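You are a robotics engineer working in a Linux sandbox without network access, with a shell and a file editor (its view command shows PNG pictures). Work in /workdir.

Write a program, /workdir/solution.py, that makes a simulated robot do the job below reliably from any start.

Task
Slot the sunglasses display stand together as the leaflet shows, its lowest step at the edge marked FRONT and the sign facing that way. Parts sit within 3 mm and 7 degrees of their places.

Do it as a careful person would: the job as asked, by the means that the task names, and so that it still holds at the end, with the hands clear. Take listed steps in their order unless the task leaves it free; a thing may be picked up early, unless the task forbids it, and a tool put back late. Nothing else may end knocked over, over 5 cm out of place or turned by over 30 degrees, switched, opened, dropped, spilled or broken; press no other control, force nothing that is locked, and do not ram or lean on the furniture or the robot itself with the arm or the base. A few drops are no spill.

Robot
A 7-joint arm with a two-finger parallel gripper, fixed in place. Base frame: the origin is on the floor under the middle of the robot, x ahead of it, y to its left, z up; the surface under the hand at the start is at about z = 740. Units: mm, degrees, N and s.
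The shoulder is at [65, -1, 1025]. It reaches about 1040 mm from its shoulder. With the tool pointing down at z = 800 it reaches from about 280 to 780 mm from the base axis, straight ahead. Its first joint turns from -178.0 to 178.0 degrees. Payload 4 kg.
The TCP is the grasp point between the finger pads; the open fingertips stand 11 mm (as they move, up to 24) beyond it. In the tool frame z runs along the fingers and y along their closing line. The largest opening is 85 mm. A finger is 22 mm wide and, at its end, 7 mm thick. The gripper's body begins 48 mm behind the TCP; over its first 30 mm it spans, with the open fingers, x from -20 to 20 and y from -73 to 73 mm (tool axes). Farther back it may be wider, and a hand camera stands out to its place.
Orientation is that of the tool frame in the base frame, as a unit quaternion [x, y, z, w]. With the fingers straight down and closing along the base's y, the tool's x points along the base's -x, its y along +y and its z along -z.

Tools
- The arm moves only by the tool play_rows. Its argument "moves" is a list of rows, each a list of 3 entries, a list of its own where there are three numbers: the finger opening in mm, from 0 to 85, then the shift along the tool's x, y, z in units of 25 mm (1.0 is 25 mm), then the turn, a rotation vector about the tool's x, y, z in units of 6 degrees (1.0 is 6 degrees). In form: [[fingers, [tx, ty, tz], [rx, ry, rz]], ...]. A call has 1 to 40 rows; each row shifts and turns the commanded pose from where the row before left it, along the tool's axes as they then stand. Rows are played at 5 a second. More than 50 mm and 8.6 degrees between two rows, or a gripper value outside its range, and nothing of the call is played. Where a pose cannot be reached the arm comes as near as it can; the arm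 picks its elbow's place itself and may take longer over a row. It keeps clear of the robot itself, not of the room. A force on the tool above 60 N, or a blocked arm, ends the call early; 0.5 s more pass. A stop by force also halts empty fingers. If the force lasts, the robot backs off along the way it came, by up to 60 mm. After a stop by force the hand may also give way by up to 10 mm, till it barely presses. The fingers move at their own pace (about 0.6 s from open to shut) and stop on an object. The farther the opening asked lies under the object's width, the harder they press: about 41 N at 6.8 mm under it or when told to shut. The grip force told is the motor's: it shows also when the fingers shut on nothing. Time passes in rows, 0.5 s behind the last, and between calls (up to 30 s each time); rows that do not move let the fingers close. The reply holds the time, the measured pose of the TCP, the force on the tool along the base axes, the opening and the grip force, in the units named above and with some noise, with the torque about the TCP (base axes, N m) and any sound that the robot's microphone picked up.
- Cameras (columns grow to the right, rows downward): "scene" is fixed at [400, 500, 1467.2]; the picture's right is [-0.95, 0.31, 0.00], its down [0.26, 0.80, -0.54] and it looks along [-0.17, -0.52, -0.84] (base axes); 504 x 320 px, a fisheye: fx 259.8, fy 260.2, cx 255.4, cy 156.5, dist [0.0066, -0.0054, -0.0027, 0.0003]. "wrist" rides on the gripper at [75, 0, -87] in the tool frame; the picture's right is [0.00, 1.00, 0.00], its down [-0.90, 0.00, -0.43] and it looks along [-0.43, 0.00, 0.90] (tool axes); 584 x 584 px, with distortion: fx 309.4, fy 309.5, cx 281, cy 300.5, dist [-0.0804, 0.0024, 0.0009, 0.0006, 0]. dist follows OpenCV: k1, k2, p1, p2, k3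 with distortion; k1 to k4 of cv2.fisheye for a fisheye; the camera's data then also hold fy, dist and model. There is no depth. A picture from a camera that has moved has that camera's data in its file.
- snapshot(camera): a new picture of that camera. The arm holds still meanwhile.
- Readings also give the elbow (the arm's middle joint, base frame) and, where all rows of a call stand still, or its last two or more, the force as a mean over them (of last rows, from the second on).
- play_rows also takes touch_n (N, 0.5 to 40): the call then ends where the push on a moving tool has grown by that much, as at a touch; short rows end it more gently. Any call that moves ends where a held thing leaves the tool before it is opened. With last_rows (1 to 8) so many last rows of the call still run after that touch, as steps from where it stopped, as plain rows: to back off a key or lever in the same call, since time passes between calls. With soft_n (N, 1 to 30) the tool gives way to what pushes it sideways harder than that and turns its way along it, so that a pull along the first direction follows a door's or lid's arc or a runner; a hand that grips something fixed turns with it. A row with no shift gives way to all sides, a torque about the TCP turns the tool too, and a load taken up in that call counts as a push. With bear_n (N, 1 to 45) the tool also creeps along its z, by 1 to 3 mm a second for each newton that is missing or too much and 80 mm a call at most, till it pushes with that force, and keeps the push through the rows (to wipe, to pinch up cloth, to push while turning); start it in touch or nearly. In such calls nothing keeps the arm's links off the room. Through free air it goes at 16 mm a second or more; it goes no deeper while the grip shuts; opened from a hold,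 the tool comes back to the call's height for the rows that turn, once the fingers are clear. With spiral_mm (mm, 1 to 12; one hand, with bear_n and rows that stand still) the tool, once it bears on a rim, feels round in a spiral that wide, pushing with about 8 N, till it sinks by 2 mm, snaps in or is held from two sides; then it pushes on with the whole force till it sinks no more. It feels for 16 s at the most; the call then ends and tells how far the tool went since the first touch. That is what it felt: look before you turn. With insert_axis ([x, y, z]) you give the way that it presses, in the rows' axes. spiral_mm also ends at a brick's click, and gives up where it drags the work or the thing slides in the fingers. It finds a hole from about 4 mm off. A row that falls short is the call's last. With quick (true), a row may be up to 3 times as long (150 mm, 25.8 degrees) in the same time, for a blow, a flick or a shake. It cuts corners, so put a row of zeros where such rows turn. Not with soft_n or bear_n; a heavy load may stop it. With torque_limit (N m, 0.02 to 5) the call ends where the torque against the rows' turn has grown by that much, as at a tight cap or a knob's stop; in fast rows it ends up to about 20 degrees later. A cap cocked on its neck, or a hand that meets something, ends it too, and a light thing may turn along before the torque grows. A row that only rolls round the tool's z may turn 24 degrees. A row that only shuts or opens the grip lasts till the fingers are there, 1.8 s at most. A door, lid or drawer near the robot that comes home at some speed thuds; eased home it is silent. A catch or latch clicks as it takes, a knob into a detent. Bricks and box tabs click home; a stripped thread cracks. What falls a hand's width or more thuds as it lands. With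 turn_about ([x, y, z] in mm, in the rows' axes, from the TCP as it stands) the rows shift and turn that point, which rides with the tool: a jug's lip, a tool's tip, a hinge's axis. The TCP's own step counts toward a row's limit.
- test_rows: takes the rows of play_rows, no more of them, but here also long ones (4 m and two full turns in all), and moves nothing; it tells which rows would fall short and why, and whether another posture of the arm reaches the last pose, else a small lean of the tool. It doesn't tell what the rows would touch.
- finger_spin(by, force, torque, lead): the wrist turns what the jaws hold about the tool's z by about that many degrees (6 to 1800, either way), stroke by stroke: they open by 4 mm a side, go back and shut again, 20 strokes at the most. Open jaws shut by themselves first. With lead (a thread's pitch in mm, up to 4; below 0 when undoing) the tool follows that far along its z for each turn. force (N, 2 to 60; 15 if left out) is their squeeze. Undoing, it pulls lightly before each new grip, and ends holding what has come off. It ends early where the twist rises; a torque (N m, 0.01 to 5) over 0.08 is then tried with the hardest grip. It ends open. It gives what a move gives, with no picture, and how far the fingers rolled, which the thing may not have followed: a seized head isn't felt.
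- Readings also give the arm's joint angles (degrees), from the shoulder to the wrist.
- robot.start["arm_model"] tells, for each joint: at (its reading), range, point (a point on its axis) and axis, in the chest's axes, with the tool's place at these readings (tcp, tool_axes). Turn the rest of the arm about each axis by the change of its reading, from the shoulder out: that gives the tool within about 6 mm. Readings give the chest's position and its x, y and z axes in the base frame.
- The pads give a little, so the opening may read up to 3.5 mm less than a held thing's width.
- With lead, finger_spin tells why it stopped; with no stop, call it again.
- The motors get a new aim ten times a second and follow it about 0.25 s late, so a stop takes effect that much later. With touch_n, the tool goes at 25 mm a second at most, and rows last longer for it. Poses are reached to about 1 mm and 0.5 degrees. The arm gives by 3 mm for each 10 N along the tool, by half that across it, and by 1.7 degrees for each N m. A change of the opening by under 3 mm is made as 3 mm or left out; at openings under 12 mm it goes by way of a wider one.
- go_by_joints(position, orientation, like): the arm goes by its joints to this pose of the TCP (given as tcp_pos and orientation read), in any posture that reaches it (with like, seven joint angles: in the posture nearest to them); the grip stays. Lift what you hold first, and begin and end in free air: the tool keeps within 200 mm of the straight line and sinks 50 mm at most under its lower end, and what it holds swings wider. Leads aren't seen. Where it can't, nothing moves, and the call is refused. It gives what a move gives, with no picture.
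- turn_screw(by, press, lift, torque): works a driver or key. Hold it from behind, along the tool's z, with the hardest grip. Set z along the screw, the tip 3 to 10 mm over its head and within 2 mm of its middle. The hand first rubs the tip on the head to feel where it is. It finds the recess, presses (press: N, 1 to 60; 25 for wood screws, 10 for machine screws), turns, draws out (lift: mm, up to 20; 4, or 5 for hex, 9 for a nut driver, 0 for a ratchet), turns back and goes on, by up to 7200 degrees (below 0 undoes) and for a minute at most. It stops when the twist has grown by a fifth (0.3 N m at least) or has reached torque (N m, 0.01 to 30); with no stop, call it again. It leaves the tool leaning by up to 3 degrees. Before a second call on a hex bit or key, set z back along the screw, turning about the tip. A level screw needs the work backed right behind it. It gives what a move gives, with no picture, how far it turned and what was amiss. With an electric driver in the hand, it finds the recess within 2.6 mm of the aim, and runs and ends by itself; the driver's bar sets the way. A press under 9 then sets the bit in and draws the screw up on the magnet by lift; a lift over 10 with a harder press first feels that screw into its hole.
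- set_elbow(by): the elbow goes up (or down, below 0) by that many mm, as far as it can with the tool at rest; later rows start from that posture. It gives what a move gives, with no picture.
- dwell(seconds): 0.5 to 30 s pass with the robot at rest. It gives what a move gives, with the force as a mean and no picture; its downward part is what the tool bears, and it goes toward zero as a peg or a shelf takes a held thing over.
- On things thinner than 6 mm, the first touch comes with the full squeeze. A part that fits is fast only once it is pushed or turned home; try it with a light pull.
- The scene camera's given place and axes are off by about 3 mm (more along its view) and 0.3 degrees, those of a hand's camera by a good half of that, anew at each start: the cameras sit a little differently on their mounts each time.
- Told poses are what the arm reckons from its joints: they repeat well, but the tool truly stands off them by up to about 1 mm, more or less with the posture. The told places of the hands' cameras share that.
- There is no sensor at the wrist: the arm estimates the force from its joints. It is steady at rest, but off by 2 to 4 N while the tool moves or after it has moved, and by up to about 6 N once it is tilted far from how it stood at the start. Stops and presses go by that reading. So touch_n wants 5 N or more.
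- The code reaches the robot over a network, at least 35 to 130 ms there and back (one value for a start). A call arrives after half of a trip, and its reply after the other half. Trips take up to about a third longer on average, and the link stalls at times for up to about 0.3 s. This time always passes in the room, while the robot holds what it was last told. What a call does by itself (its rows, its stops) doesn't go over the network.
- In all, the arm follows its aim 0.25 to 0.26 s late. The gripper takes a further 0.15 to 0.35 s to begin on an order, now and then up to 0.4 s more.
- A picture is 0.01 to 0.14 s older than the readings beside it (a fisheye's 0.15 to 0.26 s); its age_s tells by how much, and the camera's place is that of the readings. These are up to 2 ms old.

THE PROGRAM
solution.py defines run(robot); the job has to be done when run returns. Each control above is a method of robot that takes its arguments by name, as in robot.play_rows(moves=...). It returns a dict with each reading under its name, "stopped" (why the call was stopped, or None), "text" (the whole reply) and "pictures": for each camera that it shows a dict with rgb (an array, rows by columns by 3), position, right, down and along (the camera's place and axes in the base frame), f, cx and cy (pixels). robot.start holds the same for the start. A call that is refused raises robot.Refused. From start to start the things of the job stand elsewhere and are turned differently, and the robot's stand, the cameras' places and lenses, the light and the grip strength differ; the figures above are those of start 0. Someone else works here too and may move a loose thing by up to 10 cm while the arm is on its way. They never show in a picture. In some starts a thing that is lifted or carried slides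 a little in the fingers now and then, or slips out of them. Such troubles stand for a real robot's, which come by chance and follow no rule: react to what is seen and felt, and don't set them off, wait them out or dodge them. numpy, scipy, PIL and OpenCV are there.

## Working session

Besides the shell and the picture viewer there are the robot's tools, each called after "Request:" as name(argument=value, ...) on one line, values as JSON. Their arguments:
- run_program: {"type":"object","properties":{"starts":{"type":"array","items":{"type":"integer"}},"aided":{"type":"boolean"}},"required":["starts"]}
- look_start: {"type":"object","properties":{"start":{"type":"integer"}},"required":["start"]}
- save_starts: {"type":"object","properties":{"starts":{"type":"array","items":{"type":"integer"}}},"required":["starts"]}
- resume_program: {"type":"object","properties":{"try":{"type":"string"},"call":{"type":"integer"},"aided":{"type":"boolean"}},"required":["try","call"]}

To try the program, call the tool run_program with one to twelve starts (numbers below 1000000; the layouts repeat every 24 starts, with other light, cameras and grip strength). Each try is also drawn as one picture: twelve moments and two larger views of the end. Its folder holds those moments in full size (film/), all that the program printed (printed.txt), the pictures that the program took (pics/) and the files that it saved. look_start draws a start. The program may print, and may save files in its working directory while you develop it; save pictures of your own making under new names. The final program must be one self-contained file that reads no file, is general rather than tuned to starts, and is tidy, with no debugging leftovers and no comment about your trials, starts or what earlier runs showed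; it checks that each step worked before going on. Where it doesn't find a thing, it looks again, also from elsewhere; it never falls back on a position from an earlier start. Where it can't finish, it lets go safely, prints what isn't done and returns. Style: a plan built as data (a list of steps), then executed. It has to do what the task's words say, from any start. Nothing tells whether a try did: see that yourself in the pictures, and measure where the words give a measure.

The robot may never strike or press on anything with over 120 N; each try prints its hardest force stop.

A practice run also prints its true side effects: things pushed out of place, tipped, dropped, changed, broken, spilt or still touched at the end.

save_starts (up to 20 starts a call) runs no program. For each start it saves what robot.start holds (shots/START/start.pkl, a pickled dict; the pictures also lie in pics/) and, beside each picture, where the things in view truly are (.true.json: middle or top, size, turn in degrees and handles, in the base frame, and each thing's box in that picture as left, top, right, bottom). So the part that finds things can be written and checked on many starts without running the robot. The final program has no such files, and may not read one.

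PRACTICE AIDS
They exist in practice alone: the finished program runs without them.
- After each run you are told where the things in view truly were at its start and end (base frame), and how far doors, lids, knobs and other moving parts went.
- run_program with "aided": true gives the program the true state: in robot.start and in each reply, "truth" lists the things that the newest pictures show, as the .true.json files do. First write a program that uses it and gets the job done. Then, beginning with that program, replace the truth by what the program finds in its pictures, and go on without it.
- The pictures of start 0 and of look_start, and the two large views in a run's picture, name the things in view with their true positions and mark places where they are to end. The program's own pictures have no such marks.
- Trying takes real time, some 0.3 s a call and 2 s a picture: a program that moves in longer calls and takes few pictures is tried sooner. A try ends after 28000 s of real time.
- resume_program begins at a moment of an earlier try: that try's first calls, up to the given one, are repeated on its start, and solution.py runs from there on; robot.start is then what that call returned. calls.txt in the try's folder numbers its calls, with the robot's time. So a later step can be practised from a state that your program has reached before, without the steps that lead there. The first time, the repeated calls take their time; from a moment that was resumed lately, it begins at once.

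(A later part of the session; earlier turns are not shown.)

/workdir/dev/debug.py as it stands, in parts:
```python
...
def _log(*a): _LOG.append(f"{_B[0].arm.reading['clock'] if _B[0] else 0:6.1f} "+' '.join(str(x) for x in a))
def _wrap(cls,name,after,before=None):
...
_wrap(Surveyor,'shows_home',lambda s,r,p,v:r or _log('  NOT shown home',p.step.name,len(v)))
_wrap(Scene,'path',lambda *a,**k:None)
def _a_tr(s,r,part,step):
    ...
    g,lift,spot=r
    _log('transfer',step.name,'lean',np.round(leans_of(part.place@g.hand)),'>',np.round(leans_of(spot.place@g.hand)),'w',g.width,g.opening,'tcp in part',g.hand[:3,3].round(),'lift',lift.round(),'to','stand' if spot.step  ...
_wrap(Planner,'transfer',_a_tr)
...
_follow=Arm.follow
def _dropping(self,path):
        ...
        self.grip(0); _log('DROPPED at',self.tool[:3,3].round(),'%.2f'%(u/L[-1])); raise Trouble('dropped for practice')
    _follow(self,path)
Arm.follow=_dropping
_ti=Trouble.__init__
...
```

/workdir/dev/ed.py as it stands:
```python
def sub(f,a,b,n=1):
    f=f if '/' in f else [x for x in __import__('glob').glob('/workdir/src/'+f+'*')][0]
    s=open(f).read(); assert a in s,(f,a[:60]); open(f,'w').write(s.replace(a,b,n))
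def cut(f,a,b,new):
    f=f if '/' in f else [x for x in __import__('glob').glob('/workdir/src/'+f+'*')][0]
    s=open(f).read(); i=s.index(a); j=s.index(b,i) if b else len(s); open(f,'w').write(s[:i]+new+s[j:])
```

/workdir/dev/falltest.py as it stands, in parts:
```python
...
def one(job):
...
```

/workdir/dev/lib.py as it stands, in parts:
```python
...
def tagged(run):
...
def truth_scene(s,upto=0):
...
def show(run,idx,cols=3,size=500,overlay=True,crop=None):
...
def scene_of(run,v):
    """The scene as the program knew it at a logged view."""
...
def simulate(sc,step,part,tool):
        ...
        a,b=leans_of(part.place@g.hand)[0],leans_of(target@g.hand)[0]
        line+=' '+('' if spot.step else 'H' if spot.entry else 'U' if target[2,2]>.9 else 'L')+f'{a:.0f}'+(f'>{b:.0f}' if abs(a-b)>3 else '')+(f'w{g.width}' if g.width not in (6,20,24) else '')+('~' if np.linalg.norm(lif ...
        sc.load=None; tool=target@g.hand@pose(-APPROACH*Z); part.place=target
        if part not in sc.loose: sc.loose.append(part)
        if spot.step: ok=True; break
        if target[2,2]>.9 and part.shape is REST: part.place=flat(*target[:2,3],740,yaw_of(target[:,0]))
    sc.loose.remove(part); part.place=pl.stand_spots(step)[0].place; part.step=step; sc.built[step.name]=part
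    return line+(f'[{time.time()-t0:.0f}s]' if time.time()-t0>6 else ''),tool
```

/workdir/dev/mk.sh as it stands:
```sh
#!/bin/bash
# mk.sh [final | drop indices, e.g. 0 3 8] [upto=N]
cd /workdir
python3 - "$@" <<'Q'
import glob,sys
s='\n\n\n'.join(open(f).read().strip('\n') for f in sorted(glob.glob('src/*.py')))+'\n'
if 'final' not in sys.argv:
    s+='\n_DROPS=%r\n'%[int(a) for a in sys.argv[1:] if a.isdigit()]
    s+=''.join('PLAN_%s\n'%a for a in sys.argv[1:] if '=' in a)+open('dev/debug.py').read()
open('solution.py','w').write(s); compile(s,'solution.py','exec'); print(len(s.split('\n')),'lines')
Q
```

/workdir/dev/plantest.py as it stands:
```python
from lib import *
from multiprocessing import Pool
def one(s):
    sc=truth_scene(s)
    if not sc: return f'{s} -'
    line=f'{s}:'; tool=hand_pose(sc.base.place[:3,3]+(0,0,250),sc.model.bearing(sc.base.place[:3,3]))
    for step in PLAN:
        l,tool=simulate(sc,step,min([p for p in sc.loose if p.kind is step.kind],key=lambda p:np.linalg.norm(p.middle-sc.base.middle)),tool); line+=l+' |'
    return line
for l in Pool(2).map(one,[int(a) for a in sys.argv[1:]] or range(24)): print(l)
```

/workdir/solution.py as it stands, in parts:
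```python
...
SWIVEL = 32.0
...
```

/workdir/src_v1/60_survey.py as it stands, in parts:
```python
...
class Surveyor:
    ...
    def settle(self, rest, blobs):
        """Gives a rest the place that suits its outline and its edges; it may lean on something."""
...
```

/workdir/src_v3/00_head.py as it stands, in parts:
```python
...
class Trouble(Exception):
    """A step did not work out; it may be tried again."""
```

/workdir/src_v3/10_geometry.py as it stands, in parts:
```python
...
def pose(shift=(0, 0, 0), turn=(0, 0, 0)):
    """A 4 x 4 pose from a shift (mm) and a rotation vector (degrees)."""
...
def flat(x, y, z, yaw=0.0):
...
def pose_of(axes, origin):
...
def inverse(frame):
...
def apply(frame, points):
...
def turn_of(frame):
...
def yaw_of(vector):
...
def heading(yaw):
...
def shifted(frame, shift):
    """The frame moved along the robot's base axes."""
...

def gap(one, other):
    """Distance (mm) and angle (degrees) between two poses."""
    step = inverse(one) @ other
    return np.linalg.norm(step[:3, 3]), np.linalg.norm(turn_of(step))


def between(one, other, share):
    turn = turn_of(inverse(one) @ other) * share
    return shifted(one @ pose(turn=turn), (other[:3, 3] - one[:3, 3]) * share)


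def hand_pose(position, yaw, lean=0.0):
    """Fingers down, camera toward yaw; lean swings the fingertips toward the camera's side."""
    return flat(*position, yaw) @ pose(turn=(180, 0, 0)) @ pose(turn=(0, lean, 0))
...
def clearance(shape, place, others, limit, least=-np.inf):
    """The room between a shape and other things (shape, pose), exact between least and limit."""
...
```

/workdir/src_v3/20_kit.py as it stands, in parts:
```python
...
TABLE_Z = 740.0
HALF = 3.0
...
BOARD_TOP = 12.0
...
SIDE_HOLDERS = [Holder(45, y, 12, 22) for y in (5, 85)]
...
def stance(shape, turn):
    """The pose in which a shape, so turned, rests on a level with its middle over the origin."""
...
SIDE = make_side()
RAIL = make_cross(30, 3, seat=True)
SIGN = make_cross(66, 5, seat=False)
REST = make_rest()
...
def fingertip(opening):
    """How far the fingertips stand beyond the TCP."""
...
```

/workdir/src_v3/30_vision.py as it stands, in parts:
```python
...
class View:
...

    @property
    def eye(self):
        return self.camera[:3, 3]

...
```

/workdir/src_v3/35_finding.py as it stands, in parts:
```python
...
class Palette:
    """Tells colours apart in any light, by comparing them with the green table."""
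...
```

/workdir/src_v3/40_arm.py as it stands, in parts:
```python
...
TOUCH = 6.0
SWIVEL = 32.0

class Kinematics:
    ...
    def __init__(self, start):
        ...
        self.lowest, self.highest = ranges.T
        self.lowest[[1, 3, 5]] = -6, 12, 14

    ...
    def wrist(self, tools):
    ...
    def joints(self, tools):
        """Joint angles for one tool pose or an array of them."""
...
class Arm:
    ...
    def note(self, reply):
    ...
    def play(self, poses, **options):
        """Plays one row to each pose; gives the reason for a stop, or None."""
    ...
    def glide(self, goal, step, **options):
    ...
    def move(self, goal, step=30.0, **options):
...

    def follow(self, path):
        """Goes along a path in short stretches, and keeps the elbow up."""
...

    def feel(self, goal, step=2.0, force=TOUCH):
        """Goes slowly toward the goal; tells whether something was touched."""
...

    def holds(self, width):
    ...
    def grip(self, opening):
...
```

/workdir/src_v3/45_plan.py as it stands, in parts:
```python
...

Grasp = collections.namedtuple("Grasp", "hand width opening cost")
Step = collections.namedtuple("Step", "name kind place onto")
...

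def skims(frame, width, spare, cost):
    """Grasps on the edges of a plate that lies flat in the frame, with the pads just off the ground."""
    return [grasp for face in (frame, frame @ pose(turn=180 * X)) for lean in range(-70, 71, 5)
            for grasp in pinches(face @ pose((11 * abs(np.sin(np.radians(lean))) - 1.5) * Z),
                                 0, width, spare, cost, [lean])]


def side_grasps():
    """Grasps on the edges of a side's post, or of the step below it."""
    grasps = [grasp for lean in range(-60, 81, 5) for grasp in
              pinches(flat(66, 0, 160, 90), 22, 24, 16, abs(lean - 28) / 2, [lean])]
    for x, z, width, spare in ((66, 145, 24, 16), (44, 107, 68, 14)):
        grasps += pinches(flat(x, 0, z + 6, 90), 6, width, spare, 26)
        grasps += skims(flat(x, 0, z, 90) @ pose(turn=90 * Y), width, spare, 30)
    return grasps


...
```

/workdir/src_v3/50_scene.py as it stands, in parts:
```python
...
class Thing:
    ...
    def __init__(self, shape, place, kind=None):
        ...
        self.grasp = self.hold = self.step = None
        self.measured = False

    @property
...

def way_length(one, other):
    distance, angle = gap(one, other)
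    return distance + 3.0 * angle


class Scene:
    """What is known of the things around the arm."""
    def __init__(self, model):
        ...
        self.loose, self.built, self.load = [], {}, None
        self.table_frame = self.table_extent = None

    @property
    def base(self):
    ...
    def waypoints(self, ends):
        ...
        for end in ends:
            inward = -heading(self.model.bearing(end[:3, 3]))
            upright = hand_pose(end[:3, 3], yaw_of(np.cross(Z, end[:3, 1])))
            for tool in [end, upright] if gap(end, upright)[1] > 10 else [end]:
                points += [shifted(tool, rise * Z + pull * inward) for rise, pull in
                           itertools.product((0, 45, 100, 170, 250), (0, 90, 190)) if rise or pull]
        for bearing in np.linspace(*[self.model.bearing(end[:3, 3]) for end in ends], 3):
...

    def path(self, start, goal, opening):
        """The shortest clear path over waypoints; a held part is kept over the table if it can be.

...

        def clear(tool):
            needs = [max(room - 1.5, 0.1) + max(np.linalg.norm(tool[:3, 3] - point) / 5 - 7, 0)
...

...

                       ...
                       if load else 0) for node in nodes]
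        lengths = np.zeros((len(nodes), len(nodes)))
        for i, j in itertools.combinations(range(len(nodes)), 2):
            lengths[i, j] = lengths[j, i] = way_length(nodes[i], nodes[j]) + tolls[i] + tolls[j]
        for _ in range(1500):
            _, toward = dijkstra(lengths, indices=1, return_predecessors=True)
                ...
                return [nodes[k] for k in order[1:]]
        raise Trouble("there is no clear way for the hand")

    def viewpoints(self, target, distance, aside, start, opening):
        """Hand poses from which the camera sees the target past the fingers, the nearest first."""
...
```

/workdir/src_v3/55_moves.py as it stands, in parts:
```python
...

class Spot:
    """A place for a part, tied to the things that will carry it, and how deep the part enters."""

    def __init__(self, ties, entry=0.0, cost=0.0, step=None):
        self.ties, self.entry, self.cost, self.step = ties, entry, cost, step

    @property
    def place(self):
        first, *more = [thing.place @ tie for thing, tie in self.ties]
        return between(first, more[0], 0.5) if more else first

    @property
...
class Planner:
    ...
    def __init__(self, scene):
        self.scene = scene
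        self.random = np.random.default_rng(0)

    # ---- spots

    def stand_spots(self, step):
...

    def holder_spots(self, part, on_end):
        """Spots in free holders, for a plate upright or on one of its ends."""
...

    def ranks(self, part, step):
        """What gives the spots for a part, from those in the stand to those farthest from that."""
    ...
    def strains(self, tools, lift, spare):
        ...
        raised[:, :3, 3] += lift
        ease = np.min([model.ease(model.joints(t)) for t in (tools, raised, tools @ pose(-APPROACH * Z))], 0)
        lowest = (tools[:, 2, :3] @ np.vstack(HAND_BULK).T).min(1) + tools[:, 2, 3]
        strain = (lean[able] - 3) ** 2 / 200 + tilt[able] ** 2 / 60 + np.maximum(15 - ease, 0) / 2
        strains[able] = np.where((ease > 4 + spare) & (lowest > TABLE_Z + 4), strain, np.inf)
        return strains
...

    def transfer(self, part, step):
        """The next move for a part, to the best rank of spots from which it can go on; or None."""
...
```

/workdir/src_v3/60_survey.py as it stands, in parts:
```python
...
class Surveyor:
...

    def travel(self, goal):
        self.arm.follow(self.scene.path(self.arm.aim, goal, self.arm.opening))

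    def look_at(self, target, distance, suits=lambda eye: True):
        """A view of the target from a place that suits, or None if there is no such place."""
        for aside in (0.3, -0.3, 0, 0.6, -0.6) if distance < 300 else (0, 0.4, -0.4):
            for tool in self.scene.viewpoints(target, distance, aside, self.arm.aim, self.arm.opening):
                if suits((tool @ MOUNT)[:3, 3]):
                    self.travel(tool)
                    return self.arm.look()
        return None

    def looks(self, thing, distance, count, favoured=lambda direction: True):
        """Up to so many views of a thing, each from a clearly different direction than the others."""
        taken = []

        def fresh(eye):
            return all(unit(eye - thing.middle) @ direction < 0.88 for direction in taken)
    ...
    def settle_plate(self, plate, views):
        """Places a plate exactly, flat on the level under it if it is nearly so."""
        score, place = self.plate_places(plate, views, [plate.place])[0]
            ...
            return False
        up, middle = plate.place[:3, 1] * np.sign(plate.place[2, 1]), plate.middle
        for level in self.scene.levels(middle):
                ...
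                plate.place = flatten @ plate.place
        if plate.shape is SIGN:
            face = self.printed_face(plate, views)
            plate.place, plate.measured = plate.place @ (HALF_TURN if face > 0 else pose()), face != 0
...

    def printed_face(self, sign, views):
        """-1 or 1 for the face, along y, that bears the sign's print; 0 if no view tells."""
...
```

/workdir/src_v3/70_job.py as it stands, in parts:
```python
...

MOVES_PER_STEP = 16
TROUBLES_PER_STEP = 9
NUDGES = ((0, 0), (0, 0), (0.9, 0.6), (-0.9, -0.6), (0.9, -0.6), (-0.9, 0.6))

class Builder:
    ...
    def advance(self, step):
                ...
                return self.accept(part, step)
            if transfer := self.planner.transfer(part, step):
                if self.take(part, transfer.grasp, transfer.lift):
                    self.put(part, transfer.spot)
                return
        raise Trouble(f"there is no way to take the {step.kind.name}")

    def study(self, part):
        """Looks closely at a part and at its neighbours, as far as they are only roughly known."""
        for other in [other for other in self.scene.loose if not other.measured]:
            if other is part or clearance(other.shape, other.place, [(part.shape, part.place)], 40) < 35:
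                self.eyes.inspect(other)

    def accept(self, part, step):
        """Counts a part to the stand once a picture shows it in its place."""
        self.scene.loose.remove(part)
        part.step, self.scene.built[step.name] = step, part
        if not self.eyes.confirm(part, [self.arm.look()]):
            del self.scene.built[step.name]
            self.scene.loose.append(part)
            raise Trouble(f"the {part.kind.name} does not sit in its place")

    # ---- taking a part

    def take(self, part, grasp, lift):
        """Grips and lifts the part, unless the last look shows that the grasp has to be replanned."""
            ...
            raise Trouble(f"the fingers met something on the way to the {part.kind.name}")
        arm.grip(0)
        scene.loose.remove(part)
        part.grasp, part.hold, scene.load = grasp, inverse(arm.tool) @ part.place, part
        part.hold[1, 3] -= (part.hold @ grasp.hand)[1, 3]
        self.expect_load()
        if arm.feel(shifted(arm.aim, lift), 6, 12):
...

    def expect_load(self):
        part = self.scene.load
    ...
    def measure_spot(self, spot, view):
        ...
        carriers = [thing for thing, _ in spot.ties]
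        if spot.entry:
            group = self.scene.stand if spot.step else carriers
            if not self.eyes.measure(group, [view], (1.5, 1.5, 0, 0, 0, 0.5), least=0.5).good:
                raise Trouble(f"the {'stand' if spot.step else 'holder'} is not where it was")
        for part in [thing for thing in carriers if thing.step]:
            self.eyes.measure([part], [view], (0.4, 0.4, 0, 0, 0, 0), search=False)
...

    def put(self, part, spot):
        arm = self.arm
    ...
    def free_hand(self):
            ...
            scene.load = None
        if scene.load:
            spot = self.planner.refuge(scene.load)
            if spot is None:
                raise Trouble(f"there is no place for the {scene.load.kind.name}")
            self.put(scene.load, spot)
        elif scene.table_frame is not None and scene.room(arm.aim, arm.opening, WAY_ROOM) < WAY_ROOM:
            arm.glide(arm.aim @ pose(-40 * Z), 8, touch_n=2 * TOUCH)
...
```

```bash
cd /workdir/dev && cat > e1.py <<'E'
from ed import *
sub('40','SWIVEL = 32.0','SWIVEL = 22.0')
sub('40','-6, 12, 14','-6, 12, 20')
cut('40','    def follow(self, path):','    def feel(','''    def settle(self, goal):
        """Goes to a goal close by, and corrects what is left of the distance."""
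        for _ in range(4):
            self.play([shifted(self.aim, goal[:3, 3] - self.tool[:3, 3])])
            if gap(goal, self.tool)[0] < 0.3:
                return

    def cramped(self, goal):
        """Whether the wrist is turned over, or too near an end, for the way to the goal."""
        roll, tilt, spin = self.reading["joint angles"][4:]
        twisted = tilt < 0 or max(abs(roll), abs(spin)) > 171
        beyond = self.model.ease(self.model.joints(self.tool)) < -2
        return (twisted or beyond) and way_length(self.aim, goal) > 40

    def follow(self, path):
        """Goes along a path in short stretches with the elbow up; tells whether it got to the end."""
        for goal in path:
            start = self.aim
            distance, angle = gap(start, goal)
            count = int(max(distance / 300, angle / 35)) + 1
            for k in range(count):
                if self.cramped(path[-1]):
                    return False
                self.move(between(start, goal, (k + 1) / count))
                for _ in range(2):
                    if abs(self.reading["joint angles"][2]) > SWIVEL:
                        self.note(self.robot.set_elbow(by=150))
        return True

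''')
sub('50','''def way_length(one, other):
    distance, angle = gap(one, other)
    return distance + 3.0 * angle


''','')
sub('10','def between(','''def way_length(one, other):
    distance, angle = gap(one, other)
    return distance + 3.0 * angle


def between(''')
cut('60','    def travel(self, goal):','    def look_at(','''    def travel(self, goal):
        arm = self.arm
        for _ in range(3):
            if not arm.cramped(goal) and arm.follow(self.scene.path(arm.aim, goal, arm.opening)):
                return
            self.unwind()
        raise Trouble("the wrist turns over on its way")

    def unwind(self):
        """Brings the arm back into its usual posture, high over the table."""
        arm, bearing = self.arm, self.arm.model.bearing(self.scene.base.middle) + 10
        station = hand_pose(arm.model.shoulder + 400 * heading(bearing) + 120 * Z, bearing)
        arm.glide(shifted(arm.aim, np.clip(station[2, 3] - arm.aim[2, 3], 0, 200) * Z), 20)
        arm.glide(pose_of(arm.aim[:3, :3], station[:3, 3]), 25)
        arm.swing(station)

''')
# strain for a nearly straight wrist
sub('55','''        ease = np.min([model.ease(model.joints(t)) for t in (tools, raised, tools @ pose(-APPROACH * Z))], 0)
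''','''        joints = np.array([model.joints(t) for t in (tools, raised, tools @ pose(-APPROACH * Z))])
        ease = model.ease(joints).min(0)
''')
sub('55','''        strain = (lean[able] - 3) ** 2 / 200 + tilt[able] ** 2 / 60 + np.maximum(15 - ease, 0) / 2
''','''        strain = ((lean[able] - 3) ** 2 / 200 + tilt[able] ** 2 / 60 + np.maximum(15 - ease, 0) / 2
                  + np.maximum(45 - joints[..., 5].min(0), 0) / 3)
''')
E
python3 e1.py; cd ..; time python3 dev/plantest.py 2>&1 | cut -c1-200
```

```text
0: 20 | 20 | 6 | 6 | 0 | -12 | L6 U-29>66 0 | 12 | 0 |
1: 25 | 25 | 6 | 0 | 6 | 0 | 0 | 0 | 6 |
2: 25 | 25 | 6 | 6 | 6 | -12 | -12 | 12 | 6 |
3: 25 | 25 | 6 | 6 | 0 | 0 | L1 U-29>66 0 | 0 | 12 |
4: 10 | 25 | 12 | 6 | 6 | L-10w40~ U30>-46 -12 | -12 | -12 | 0 |
5: 20 | 15 | 0 | 6 | 6 | U-44>51 0 | L10w22 U30>-46w22 0 | 0 | 6 |
6: 25 | 25 | 6 | 6 | 0 | U-29>66 0 | -12 | L-10w40(24) U30>-46w22 -12 | 6 |
7: 10 | 20 | 12 | 6 | 6 | L10w40 U-10>66w22 0 | U-35>48w22 12 | L-10w22 U-10>66w22 0 | 0 |
8: 20 | 15 | 0 | 0 | 18 | L-4>15 U30>-46 -12 | 0 | 0 | 6 |
9 -
10: 25 | 25 | 6 | 0 | 12 | 0 | 0 | 0 | 6 |
11: 20 | 25 | 6 | 6 | 6 | -12 | NOPATH U-5>71w22 NOPATH -12 | 0 | 6 |
12: 20 | 25 | 6 | 6 | 0 | U-29>66 0 | L4 U-29>66 0 | L-10>9 U-39>56 0 | 6 |
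13 -
14: 20 | 25 | 0 | 0 | 6 | 0 | L14>-5 U-45>38 0 | U-29>66 0 | 6 |
15: 20 | 25 | 6 | 6 | 0 | 12 | L0w40~ U-35>48w22 0 | 12 | 6 |
16: 20 | 25 | 6 | 6 | 6 | NOPATH U-24>71 NOPATH -12 | 12 | U-25>51w22 0 | 6 |
17 -
18 -
19: 5 | 25 | 6 | 6 | 6 | 0 | L6 U-44>51 0 | 0 | 6 |
20 -
21: 5 | 25 | 6 | 6 | 6 | 0 | L-11 U-44>51 0 | 12 | 6 |
22: 20 | 20 | 12 | 0 | 12 | -12 | 12 | 0 | 0 |
23: 20 | 25 | 0 | 0 | 6 | U30>-46w22 0 | 0 | U-45>45w22 0 | 6 |
real	1m22.287s
user	2m26.831s
sys	0m0.500s
```

```bash
cd /workdir/dev && cat > t.py <<'E'
from lib import *
import lib
old=Scene.path
def p(self,a,b,o):
    try: return old(self,a,b,o)
    except Trouble:
        print(' NOPATH',self.model.joints(a).round(),self.model.joints(b).round(),a[:3,3].round(),b[:3,3].round(),self.room(a,o,15),self.room(b,o,15)); raise
Scene.path=p
for s in (11,16):
    sc=truth_scene(s); tool=hand_pose(sc.base.place[:3,3]+(0,0,250),sc.model.bearing(sc.base.place[:3,3]))
    for step in PLAN[:8]:
        l,tool=simulate(sc,step,min([p for p in sc.loose if p.kind is step.kind],key=lambda p:np.linalg.norm(p.middle-sc.base.middle)),tool); print(l,end='|')
E
python3 t.py
```

```text
 20| 25| 6| 6| 6| -12| NOPATH [ 11.  35.   0. 108.   8.  34. 112.] [107.  72.  -0. 140.  99.  73. 146.] [499.  63. 808.] [274. 300. 786.] 15.0 15.0
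 NOPATH [120.  72.  -0. 138.  86.  66. 148.] [ 61.  33.   0. 105.  11.  52.  37.] [219. 285. 783.] [291. 322. 844.] 15.0 15.0
 NOPATH U-5>71w22 NOPATH -12| 0| 20| 25| 6| 6| 6| NOPATH [ 18.  38.   0. 113. -35.  42. -44.] [105.  72.  -0. 140. 100.  74. 147.] [380. 230. 800.] [282. 302. 787.] 15.0 15.0
 NOPATH [119.  72.  -0. 139.  88.  67. 148.] [ 46.  34.   0. 102.  -8.  54. -26.] [227. 287. 785.] [311. 310. 844.] 15.0 15.0
 NOPATH U-24>71 NOPATH -12| 12| U-25>51w22 0|
```

```bash
cd /workdir/dev && cat > e1.py <<'E'
from ed import *
sub('50','inward = -heading(self.model.bearing(end[:3, 3]))','inward = -heading(self.model.bearing(self.model.wrist(end)))')
sub('50','(0, 90, 190)) if rise or pull]','(-80, 0, 90, 190)) if rise or pull]')
sub('55','''        self.random = np.random.default_rng(0)

    # ---- spots''','''        self.random = np.random.default_rng(0)
        self.shunned = []

    # ---- spots''')
sub('55','''        strains[able] = np.where(''','''        for tool in self.shunned:
            apart = (((tools - tool)[:, :3] / (0.4, 0.4, 0.4, 25)) ** 2).sum((1, 2))
            strain += 8 * np.exp(-apart / 2)
        strains[able] = np.where(''')
E
python3 e1.py; python3 t.py; echo; cat > t2.py <<'E'
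from lib import *
run='016_start5'; vs=tagged(run)
for i in (49,62):
    sc=scene_of(run,vs[i]); pl=Planner(sc)
    B=sc.fixtures['rail board'].place
    for p in sc.loose:
        if p.shape is not SIGN: print(i,p.kind.name,apply(inverse(B),p.middle).round(),(inverse(B)@p.place)[:3,0].round(2),p.place[2,:3].round(2))
show(run,[47,62],2,600)
E
python3 t2.py
```

```text
 20| 25| 6| 6| 6| -12| NOPATH [ 11.  35.   0. 108.   8.  34. 112.] [107.  72.  -0. 140.  99.  73. 146.] [499.  63. 808.] [274. 300. 786.] 15.0 15.0
 NOPATH [120.  72.  -0. 138.  86.  66. 148.] [ 61.  33.   0. 105.  11.  52.  37.] [219. 285. 783.] [291. 322. 844.] 15.0 15.0
 NOPATH U-5>71w22 NOPATH -12| 0| 20| 25| 6| 6| 6| NOPATH [ 18.  38.   0. 113. -35.  42. -44.] [105.  72.  -0. 140. 100.  74. 147.] [380. 230. 800.] [282. 302. 787.] 15.0 15.0
 NOPATH [119.  72.  -0. 139.  88.  67. 148.] [ 46.  34.   0. 102.  -8.  54. -26.] [227. 287. 785.] [311. 310. 844.] 15.0 15.0
 NOPATH U-24>71 NOPATH -12| 12| U-25>51w22 0|
49 red nose rest [ 133. -196.   11.] [-0. -0. -1.] [-1.  0.  0.]
49 yellow nose rest [-118.  152.   10.] [-0.94 -0.34  0.  ] [0. 1. 0.]
49 blue nose rest [-119.    6.   32.] [-0.22  0.98  0.  ] [0. 0. 1.]
49 rail [-21.  57.  21.] [ 1.   -0.08  0.03] [0.03 0.94 0.33]
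62 red nose rest [ 134. -197.   10.] [ 0.32  0.03 -0.95] [-0.95  0.   -0.33]
62 yellow nose rest [-118.  152.   10.] [-0.94 -0.34  0.  ] [0. 1. 0.]
62 blue nose rest [-119.    6.   32.] [-0.26  0.97  0.  ] [0. 0. 1.]
62 rail [ 7. 71. 15.] [-1.   -0.    0.01] [ 0.01 -1.   -0.05]
```

View /workdir/dev/a.png

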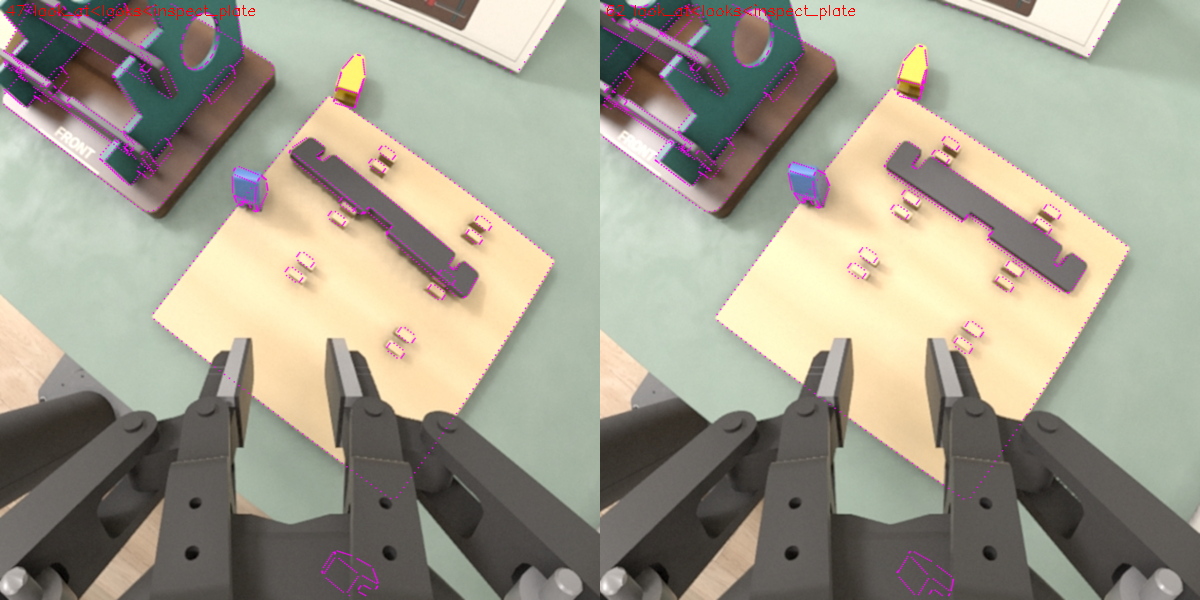

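```bash
cd /workdir/dev && cat > e1.py <<'E'
from ed import *
# ---- grasps
sub('45','Grasp = collections.namedtuple("Grasp", "hand width opening cost")','Grasp = collections.namedtuple("Grasp", "hand width opening cost grazes", defaults=[False])')
cut('45','def skims(','def side_grasps','''def skims(frame, width, spare, cost):
    """Grasps on the edges of a plate that lies flat in the frame, with the pads grazing the ground."""
    return [grasp._replace(grazes=True)
            for face in (frame, frame @ pose(turn=180 * X)) for lean in range(-70, 71, 5)
            for grasp in pinches(face @ pose(11 * abs(np.sin(np.radians(lean))) * Z),
                                 0, width, spare, cost, [lean])]


''')
sub('45','''    for x, z, width, spare in ((66, 145, 24, 16), (44, 107, 68, 14)):
        grasps += pinches(flat(x, 0, z + 6, 90), 6, width, spare, 26)
        grasps += skims(flat(x, 0, z, 90) @ pose(turn=90 * Y), width, spare, 30)''','''    for x, z, width, spare, cost in ((66, 145, 24, 16, 36), (44, 107, 68, 14, 26)):
        grasps += pinches(flat(x, 0, z + 6, 90), 6, width, spare, cost)
        grasps += skims(flat(x, 0, z, 90) @ pose(turn=90 * Y), width, spare, cost + 4)''')
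# ---- spots
cut('55','class Spot:','    @property\n    def place','''class Spot:
    """A place for a part, tied to the things that will carry it, and how deep the part enters.

    On a rough spot the part is only let down, to lie as it may.
    """

    def __init__(self, ties, entry=0.0, cost=0.0, step=None):
        self.ties, self.entry, self.cost, self.step = ties, entry, cost, step
        self.rough = False

''')
cut('55','    def holder_spots(','    def ranks(','''    def rough_spots(self, part, place):
        """Spots just over the table for a part in the attitude of the given place."""
        spots = self.table_spots(part, [(shifted(stance(part.shape, turn_of(place)), 12 * Z), 0)])
        for spot in spots:
            spot.rough = True
        return spots

    def holder_spots(self, part, on_end):
        """Spots in free holders, for a plate upright or on one of its ends."""
        spots, loose = [], [(other.shape, other.place) for other in self.scene.loose if other is not part]
        ends = [stance(part.shape, way * 90 * Y) for way in (-1, 1)]
        for board, holder in self.scene.holders():
            if (holder in SIDE_HOLDERS) == (part.shape is SIDE):
                poses = itertools.product((-holder.x, holder.x), ends) if on_end else [(0, pose())]
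                spots += [Spot([(board, flat(x, holder.y, BOARD_TOP, yaw) @ turned)], holder.height)
                          for x, turned in poses for yaw in (0, 180)]
        return [spot for spot in spots if clearance(part.shape, spot.place, loose, 9) > 8]

''')
cut('55','    def transfer(','@@@' if False else None,'''    def rough_grasps(self, part):
        """The part's grasps with the hand set upright, which only serve to move it somewhere else."""
        tools = part.place @ part.kind.hands
        lean, tilt = leans_of(tools)
        for k in np.flatnonzero((np.abs(lean) < 8) & (np.abs(tilt) < 50)):
            grasp = part.kind.grasps[k]
            reach = pose(fingertip(grasp.width) * Z)
            for sink, aside in itertools.product((0, 4), (0, -4, 4)):
                tip = (tools[k] @ reach)[:3, 3] - sink * Z
                tool = hand_pose(tip, yaw_of(np.cross(Z, tools[k, :3, 1]))) @ pose(aside * Y) @ inverse(reach)
                yield grasp._replace(hand=inverse(part.place) @ tool, grazes=True,
                                     cost=grasp.cost - sink + abs(aside))

    def search(self, part, place, lift, grasps, ranks, spare=0):
        """A move from a place to the first rank of spots from which the part can go on; or None."""
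        strains = self.strains(place @ np.reshape([grasp.hand for grasp in grasps], (-1, 4, 4)), lift, spare)
        able = np.flatnonzero(strains < np.inf)
        grasps, rooms = [grasps[k] for k in able], {}
        costs = strains[able] + [grasp.cost for grasp in grasps] + self.random.random(len(able)) / 2

        def room_here(grasp):
            if id(grasp) not in rooms:
                rooms[id(grasp)] = self.station_room(part, place, grasp, lift)
            return rooms[id(grasp)]

        for k, rank in enumerate(ranks):
            useful = functools.cache(
                lambda spot: not k or self.search(part, spot.place, LIFT * Z, part.kind.grasps, ranks[:k], 3))
            if pair := self.best_pair(part, grasps, costs, room_here, rank(), useful, spare):
                return Transfer(pair[0], lift, pair[1])
        return None

    def transfer(self, part, step):
        """The next move for a part, or None."""
        place, lift, grasps = part.place, self.way_out(part, part.place), part.kind.grasps
        return (self.search(part, place, lift, grasps, self.ranks(part, step))
                or self.search(part, place, lift, grasps + list(self.rough_grasps(part)),
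                               [lambda: self.rough_spots(part, place)]))

    def refuge(self, part, tool, roughly):
        """A spot outside the stand for the part as it is held, or None."""
        grasp = part.grasp._replace(hand=inverse(part.hold))
        upright = hand_pose(tool[:3, 3], 0)
        ranks = [] if roughly else self.ranks(part, None)[1:]
        for rank in ranks + [functools.partial(self.rough_spots, part, hand @ part.hold) for hand in (tool, upright)]:
            if pair := self.best_pair(part, [grasp], 0, lambda _: 7, rank(), lambda _: True):
                return pair[1]
        return None
''')
# ---- flat plates
cut('60','''        up, middle = plate.place[:3, 1]''','        if plate.shape is SIGN:\n            face','''        self.lay_flat(plate, views)
''')
sub('60','''        """Places a plate exactly, flat on the level under it if it is nearly so."""''','''        """Places a plate exactly, if the views allow it."""''')
sub('60','    def printed_face(','''    def lay_flat(self, plate, views):
        """Takes a plate to lie flat on the level under it if that suits the views about as well."""
        def rated(place):
            plate.place = place
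            return self.measure([plate], views, (1, 1, 0, 0, 0, 0.7), False).score, plate.place

        up, middle = plate.place[:3, 1] * np.sign(plate.place[2, 1]), plate.middle
        for level in self.scene.levels(middle):
            if abs(middle[2] - level - HALF) < 2.5 and up[2] > 0.985:
                flatten = pose((*middle[:2], level + HALF), np.degrees(np.cross(up, Z))) @ pose(-middle)
                (score, place), (flat_score, flat_place) = map(rated, (plate.place, flatten @ plate.place))
                plate.place = flat_place if flat_score > score - 0.1 else place

    def printed_face(''')
# ---- the job
sub('70','TROUBLES_PER_STEP = 9','TROUBLES_PER_STEP = 14')
sub('70','MOVES_PER_STEP = 16','MOVES_PER_STEP = 24')
sub('70','''NUDGES = ((0, 0), (0, 0), (0.9, 0.6), (-0.9, -0.6), (0.9, -0.6), (-0.9, 0.6))''','''# Where a part is tried, one after the other: along its length and across it.
STAND_NUDGES = ((0, 0), (0, 0), (0.9, 0.6), (-0.9, -0.6), (0.9, -0.6), (-0.9, 0.6))
HOLDER_NUDGES = [(0, across) for across in (0, 0.9, -0.9, 1.8, -1.8, 2.7, -2.7)]''')
sub('70','''            if transfer := self.planner.transfer(part, step):
                if self.take(part, transfer.grasp, transfer.lift):
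                    self.put(part, transfer.spot)
                return
        raise Trouble(f"there is no way to take the {step.kind.name}")
''','''            if transfer := self.planner.transfer(part, step):
                return self.carry(part, *transfer)
        raise Trouble(f"there is no way to take the {step.kind.name}")

    def carry(self, part, grasp, lift, spot):
        """Takes a part to a spot; hand poses that lead to trouble are shunned from then on."""
        tools = [part.place @ grasp.hand]
        try:
            if self.take(part, grasp, lift, spot.rough):
                tools.append(spot.place @ grasp.hand)
                self.put(part, spot)
        except self.failures:
            self.planner.shunned += tools
            raise
''')
sub('70','''        part.step, self.scene.built[step.name] = step, part
''','''        part.step, self.scene.built[step.name] = step, part
''')
sub('70','''            raise Trouble(f"the {part.kind.name} does not sit in its place")
''','''            raise Trouble(f"the {part.kind.name} does not sit in its place")
        self.planner.shunned.clear()
''')
sub('70','def take(self, part, grasp, lift):','def take(self, part, grasp, lift, roughly):')
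sub('70','''        arm.grip(0)
        scene.loose.remove(part)
        part.grasp, part.hold, scene.load = grasp, inverse(arm.tool) @ part.place, part
        part.hold[1, 3] -= (part.hold @ grasp.hand)[1, 3]
''','''        if grasp.grazes:
            self.graze(grasp)
        arm.grip(0)
        scene.loose.remove(part)
        part.grasp, part.hold, scene.load = grasp, inverse(arm.tool) @ part.place, part
        if roughly:
            part.grasp = grasp._replace(width=max(round(arm.opening), 2 * HALF))
        else:
            part.hold[1, 3] -= (part.hold @ grasp.hand)[1, 3]
''')
sub('70','''    def expect_load(self):''','''    def graze(self, grasp):
        """Feels for the ground, and sets the fingers so that they close just above it."""
        arm, growth = self.arm, fingertip(grasp.width) - fingertip(grasp.opening)
        arm.feel(shifted(arm.aim @ pose(growth * Z), -5 * Z), 1.5)
        arm.settle(shifted(arm.tool @ pose(-growth * Z), 0.7 * Z))

    def expect_load(self):''')
sub('70','''        if spot.entry:
            group = self.scene.stand if spot.step else carriers
            if not self.eyes.measure(group, [view], (1.5, 1.5, 0, 0, 0, 0.5), least=0.5).good:
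                raise Trouble(f"the {'stand' if spot.step else 'holder'} is not where it was")
''','''        if spot.step:
            if not self.eyes.measure(self.scene.stand, [view], (1.5, 1.5, 0, 0, 0, 0.5), least=0.5).good:
                raise Trouble("the stand is not where it was")
        elif spot.entry:
            match = self.eyes.measure(carriers, [view], (0.7, 0.7, 0, 0, 0, 0.15), least=0.5)
            if match.points > 40 and not match.good:
                raise Trouble("the holder is not where it was")
''')
sub('70','''        arm = self.arm
        for nudge in NUDGES:''','''        arm = self.arm
        if spot.rough:
            self.eyes.travel(shifted(spot.place, spot.rise) @ inverse(part.hold))
            return self.let_down(part)
        for nudge in STAND_NUDGES if spot.step else HOLDER_NUDGES:''')
sub('70','''    def put(self, part, spot):''','''    def let_down(self, part):
        """Lets go of the part on whatever is below it."""
        arm = self.arm
        arm.feel(shifted(arm.aim, (TABLE_Z - arm.aim[2, 3]) * Z), 4)
        arm.glide(shifted(arm.aim, Z), 3)
        self.release(part)

    def put(self, part, spot):''')
cut('70','''        if scene.load:
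            spot = self.planner.refuge''','        elif scene.table_frame','''        if part := scene.load:
            spot = self.planner.refuge(part, arm.tool, part.setbacks > 0)
            part.setbacks += 1
            if spot is None or part.setbacks > 3:
                self.let_down(part)
            else:
                self.put(part, spot)
''')
sub('70','''            if scene.load:
                arm.feel(shifted(arm.aim, (TABLE_Z - arm.aim[2, 3]) * Z), 5)
                self.release(scene.load)
''','''            if scene.load:
                self.let_down(scene.load)
''')
sub('50','''        self.measured = False
''','''        self.measured, self.setbacks = False, 0
''')
sub('/workdir/dev/debug.py',"'to','stand' if spot.step else","'to','ROUGH' if spot.rough else 'stand' if spot.step else")
sub('/workdir/dev/debug.py',"    _follow(self,path)\nArm","    return _follow(self,path)\nArm")
sub('/workdir/dev/debug.py',"_wrap(Scene,'path'","_wrap(Surveyor,'unwind',lambda s,r:_log('UNWOUND',np.round(s.arm.reading['joint angles'])),lambda s:_log('unwinding',np.round(s.arm.reading['joint angles'])))\n_wrap(Builder,'graze',lambda s,r,g:_log('  grazed z %.1f'%s.arm.tool[2,3],s.arm.reading['force']))\n_wrap(Scene,'path'")
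sub('/workdir/dev/lib.py',"('' if spot.step else 'H'","('' if spot.step else 'R' if spot.rough else 'H'")
sub('/workdir/dev/lib.py',"        if target[2,2]>.9 and part.shape is REST:","        if spot.rough: part.place=flat(*part.middle[:2],740,yaw_of(target[:,0]))@stance(part.shape,90*X)\n        elif target[2,2]>.9 and part.shape is REST:")
E
python3 e1.py; cat falltest.py; cat > t2.py <<'E'
from lib import *
run='016_start5'; vs=tagged(run)
for i in (49,62):
    sc=scene_of(run,vs[i]); p=[p for p in sc.loose if p.shape is RAIL][0]
    if i==62:
        e=Surveyor(None,sc); e.palette=Palette(vs[0]); print(e.settle_plate(p,vs[61:63]),p.place[2,:3])
    print(simulate(sc,PLAN[4],p,vs[i].tool)[0])
E
python3 t2.py
```

```text
from lib import *
from multiprocessing import Pool
def one(job):
    k,seed=job; r=np.random.default_rng(seed*10+k); s=[0,2,5,7,8,12,14,22][seed%8]
    sc=truth_scene(s); pl=Planner(sc)
    sc.loose=[p for p in sc.loose if p.shape is not REST]
    for step in PLAN[:k]:
        p=[p for p in sc.loose if p.kind is step.kind]
        p=p[0] if p else Thing(REST,None,step.kind)
        if p in sc.loose: sc.loose.remove(p)
        p.place=pl.stand_spots(step)[0].place; p.step=step; sc.built[step.name]=p
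    step=PLAN[k]; part=[p for p in sc.loose if p.kind is step.kind][0]; oth=sc.others(part)
    while 1:
        pt=apply(sc.base.place,(r.uniform(-50,380)*(1 if step.kind is RAIL_KIND else -1),r.uniform(-130,110),0))
        place=flat(*pt,r.uniform(0,360))@stance(part.shape,r.choice([-90,90])*X)
        for h in (0,12,18,22,34):
            c=clearance(part.shape,shifted(place,h*Z),oth,5)
            if c>-.1: break
        if -.1<c<.1: break
    part.place=shifted(place,h*Z)
    l,_=simulate(sc,step,part,hand_pose(sc.base.place[:3,3]+(0,0,300),sc.model.bearing(sc.base.place[:3,3])))
    return f'{seed}h{h}:{l}'
if __name__=='__main__':
  with Pool(2) as P:
    for k in map(int,sys.argv[2:]): print(PLAN[k].name,' | '.join(P.map(one,[(k,s) for s in range(int(sys.argv[1]))],1)),flush=True)
 H47>-45w30 60>-30
True [ 0. -1. -0.]
 H45>-45w30~ 60>-30
```

```bash
cd /workdir && time python3 dev/falltest.py 16 0 1 3 8 2>&1 | cut -c1-1200; dev/mk.sh 0 2 4 8
```

```text
left side 0h34: FAIL | 1h18: H-40>50w68 20w68 | 2h18: -20>70w68 | 3h18: -45>45w68 | 4h34: FAIL | 5h18: H-35>55w68 15 | 6h18: H-35>55w68 10 | 7h18: L-0w68 -45>45w68 | 8h18: L-0w68 H-40>50w68 10 | 9h18: -45>45w68 | 10h34: FAIL | 11h18: -45>45w68 | 12h34: FAIL | 13h12: H-35>55w68 15 | 14h12: 45>-45w68 | 15h18: L-0w68 45>-45w68
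right side 0h12: NOPATH H-35>55w68 25 | 1h18: L5w68 -25>65w68 | 2h34: L30w68 55>-35w68 | 3h18: L-5w68 -45>45w68 | 4h34: FAIL | 5h34: -35>55 | 6h12: L-0w68(14) -45>45 | 7h18: -45>45w68 | 8h18: L-0w68 -25>65w68 | 9h34: FAIL | 10h34: H-25>65w68 25 | 11h34: L-0w68 -45>45 | 12h12: -45>45 | 13h18: L0w68 -25>65w68 | 14h12: L10w68 -45>45 | 15h18: NOPATH L-10w68 H45>-45 25
middle rail 0h18: NOPATH L-5w30 H45>-45w30 54>-36 | 1h18: L10w30 H-40>50w30 54>-36 | 2h12: H-40>50w30 60>-30 | 3h12: H-40>50w30 60>-30 | 4h12: H-35>55w30 66>-24 | 5h18: L-10w30~ H45>-45w30 54>-36 | 6h22: H-40>50w30 60>-30 | 7h18: H-45>45w30 54>-36 | 8h18: L-5w30 H45>-45w30 54>-36 | 9h22: H-45>45w30 54>-36 | 10h12: H-40>50w30 66>-24 | 11h18: FAIL | 12h12: H-40>50w30 66>-24 | 13h22: L5w30 H45>-45w30 54>-36 | 14h18: FAIL | 15h18: FAIL
sign 0h34: H45>-45w66 60>-30 | 1h34: H55>-35w66 -42>48 | 2h34: H50>-40w66 54>-36 | 3h12: H-35>55w66 -42>48 | 4h12: H45>-45w66 54>-36 | 5h34: H-45>45w66 66>-24 | 6h18: NOPATH L-0w66 H-40>50w66 48>-42 | 7h18: L-0w66 H-45>45w66 -30>60 | 8h34: H-45>45w66 H-36>54(42) 0 | 9h34: H45>-45w66 60>-30 | 10h34: H-45>45w66 54>-36 | 11h34: H45>-45w66 NOPATH -24>66 | 12h34: H60>-30w66 60>-30 | 13h12: H-40>50w66 -42>48 | 14h12: L10w66 H-40>50w66 54>-36 | 15h34: L0w66 H-45>45w66 48>-42
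2271 lines
real	1m6.070s
user	2m4.071s
sys	0m0.151s
```

```bash
cd /workdir/dev && cat > t.py <<'E'
from falltest import *
import lib
old=Scene.path
def p(self,a,b,o):
    try: return old(self,a,b,o)
    except Trouble:
        print(' NOPATH',self.model.joints(a).round(),self.model.joints(b).round(),a[:3,3].round(),b[:3,3].round(),self.room(a,o,15),self.room(b,o,15),self.load is not None); raise
Scene.path=p
tr=Planner.transfer
def t(self,part,step):
    r=tr(self,part,step)
    if r is None:
        sc=self.scene; lift=self.way_out(part,part.place); G=part.kind.grasps+list(self.rough_grasps(part))
        st=self.strains(part.place@np.array([g.hand for g in G]),lift,0); ab=np.flatnonzero(st<np.inf)
        rooms=np.array([self.station_room(part,part.place,G[k],lift) for k in ab])
        print(' FAIL at',apply(inverse(sc.base.place),part.middle).round(),round(yaw_of((inverse(sc.base.place)@part.place)[:,0])),'lift',lift.round(),'able',len(ab),'room',(rooms>1).sum(),'spots',len(self.rough_spots(part,part.place)))
    return r
Planner.transfer=t
for job in [(1,0),(1,15),(3,0),(8,6),(8,11),(0,0),(0,4),(0,10),(1,9),(3,11),(3,14),(3,15)]: print(job,one(job))
E
python3 t.py
```

```text
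 NOPATH [60. 35.  0. 58.  0. 87. -0.] [ 52.  74.   0.  28. -36.  81. -83.] [ 335.  484. 1040.] [363. 668. 824.] 15.0 1.6189082335512666 False
(1, 0) 0h12: NOPATH H-35>55w68 25
 NOPATH [  3.  51.   0.  72.  -5.  66. -22.] [27. 53.  0. 75. 13. 53. 85.] [602.  51. 812.] [606. 221. 784.] 9.861379733647844 15.0 True
(1, 15) 15h18: NOPATH L-10w68 H45>-45 25
 NOPATH [60. 35.  0. 58.  0. 87. -0.] [ 55.  62.   0.  40.  -1.  83. -14.] [ 335.  484. 1040.] [426. 542. 846.] 15.0 6.609810478366825 False
(3, 0) 0h18: NOPATH L-5w30 H45>-45w30 54>-36
 NOPATH [50. 41.  0. 48.  0. 91. -0.] [62. 68.  0. 29. -0. 83.  0.] [ 441.  448. 1040.] [386. 621. 839.] 15.0 11.969130994648403 False
(8, 6) 6h18: NOPATH L-0w66 H-40>50w66 48>-42
 NOPATH [113.  38.  -0. 107.  67.  49.  49.] [ 94.  66.  -0.  25.  13. 110.  33.] [ 65. 528. 883.] [ 80. 593. 911.] 15.0 6.0 False
(8, 11) 11h34: H45>-45w66 NOPATH -24>66
 FAIL at [-264.    0.   37.] 22 lift [ 0.  0. 32.] able 56 room 0 spots 19
(0, 0) 0h34: FAIL
 FAIL at [-264.   36.   37.] 24 lift [ 0.  0. 32.] able 56 room 1 spots 8
(0, 4) 4h34: FAIL
 FAIL at [-369.   13.   37.] -31 lift [ 0.  0. 32.] able 256 room 51 spots 17
(0, 10) 10h34: FAIL
 FAIL at [-309.   87.   37.] 147 lift [ 0.  0. 32.] able 0 room 0 spots 18
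(1, 9) 9h34: FAIL
 FAIL at [-20. -94.  21.] 97 lift [ 0.  0. 32.] able 259 room 0 spots 34
(3, 11) 11h18: FAIL
 FAIL at [  0. -22.  21.] 90 lift [95. 55. 32.] able 243 room 0 spots 42
(3, 14) 14h18: FAIL
 FAIL at [  50. -111.   21.] 32 lift [ 0.  0. 32.] able 442 room 0 spots 32
(3, 15) 15h18: FAIL
```

```bash
cd /workdir/dev && cat > e1.py <<'E'
from ed import *
sub('45','''        grasps += skims(flat(x, 0, z, 90) @ pose(turn=90 * Y), width, spare, cost + 4)
    return grasps''','''        grasps += skims(flat(x, 0, z, 90) @ pose(turn=90 * Y), width, spare, cost + 4)
    return grasps + skims(pose((-45, 0, 27), 90 * X), 54, 14, 40)''')
sub('45','''"""Grasps on the edges of a side's post, or of the step below it."""''','''"""Grasps on the edges of a side's post; for when it lies flat, also on those of its steps."""''')
cut('50','    def path(self','        def clear(tool)','''    def scattered(self, ends):
        """Waypoints at random above and around the ends, for where the usual ones give no way."""
        steps = self.random.normal(0, 1, (60, 2, 3)) * self.random.random((60, 1, 1))
        return [shifted(end, 110 * np.r_[shift[:2], abs(shift[2])]) @ pose(turn=25 * turn)
                for end in ends for shift, turn in steps]

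    def path(self, start, goal, opening):
        """A clear path for the hand and what it holds."""
        ends = [start, goal]
        for more in (list, lambda: self.scattered(ends)):
            if path := self.shortest(ends + self.waypoints(ends) + more(), opening):
                return path
        raise Trouble("there is no clear way for the hand")

    def shortest(self, nodes, opening):
        """The shortest clear path from the first node to the second, or None.

        A held part is kept over the table if it can be. Only legs that would be used are checked.
        """
        load = (self.load, self.load.hold) if self.load else ()
        ends = [(end[:3, 3], self.room(end, opening, WAY_ROOM, *load)) for end in nodes[:2]]

''')
sub('50','''        raise Trouble("there is no clear way for the hand")

    def viewpoints''','''        return None

    def viewpoints''')
sub('50','''        self.table_frame = self.table_extent = None
''','''        self.table_frame = self.table_extent = None
        self.random = np.random.default_rng(0)
''')
sub('50','''            for tool in [end, upright] if''','''            points += [end @ pose(-back * Z) for back in (50, 120)]
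            for tool in [end, upright] if''')
sub('50','''        lengths = np.zeros((len(nodes), len(nodes)))
        for i, j in itertools.combinations(range(len(nodes)), 2):
            lengths[i, j] = lengths[j, i] = way_length(nodes[i], nodes[j]) + tolls[i] + tolls[j]
''','''        lengths = way_length(np.array(nodes), np.array(nodes)[:, None]) + np.add.outer(tolls, tolls)
''')
cut('10','def gap(','def between(','''def gap(one, other):
    """Distance (mm) and angle (degrees) between two poses, or arrays of them."""
    trace = (one[..., :3, :3] * other[..., :3, :3]).sum((-1, -2))
    return (np.linalg.norm(one[..., :3, 3] - other[..., :3, 3], axis=-1),
            np.degrees(np.arccos(np.clip((trace - 1) / 2, -1, 1))))


def way_length(one, other):
    distance, angle = gap(one, other)
    return distance + 3.0 * angle


''')
sub('55','''            apart = (((tools - tool)[:, :3] / (0.4, 0.4, 0.4, 25)) ** 2).sum((1, 2))
            strain += 8 * np.exp(-apart / 2)
''','''            strain += 8 * np.exp(-(way_length(tools, tool) / 70) ** 2)
''')
E
python3 e1.py; time python3 t.py
```

```text
(1, 0) 0h12: H-35>55w68 25
(1, 15) 15h18: L-10w68(24) H45>-45 25
(3, 0) 0h18: L-5w30 H45>-45w30 54>-36
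(8, 6) 6h18: L-0w66 H-40>50w66 48>-42
(8, 11) 11h34: H45>-45w66 -24>66
 FAIL at [-264.    0.   37.] 22 lift [ 0.  0. 32.] able 127 room 0 spots 19
(0, 0) 0h34: FAIL
 FAIL at [-264.   36.   37.] 24 lift [ 0.  0. 32.] able 138 room 66 spots 8
(0, 4) 4h34: FAIL
 FAIL at [480. -30.   3.] 14 lift [22.  0. 32.] able 80 room 0 spots 23
(0, 10) 10h34: R5w54 FAIL
(1, 9) 9h34: R10w54 R-0w54~ H-35>55w68 25
 FAIL at [-20. -94.  21.] 97 lift [ 0.  0. 32.] able 259 room 0 spots 34
(3, 11) 11h18: FAIL
 FAIL at [  0. -22.  21.] 90 lift [95. 55. 32.] able 243 room 0 spots 42
(3, 14) 14h18: FAIL
 FAIL at [  50. -111.   21.] 32 lift [ 0.  0. 32.] able 442 room 0 spots 32
(3, 15) 15h18: FAIL
real	0m36.251s
user	0m36.903s
sys	0m0.060s
```

```bash
cd /workdir && dev/mk.sh 0 2 4 8
```

```text
2284 lines
```

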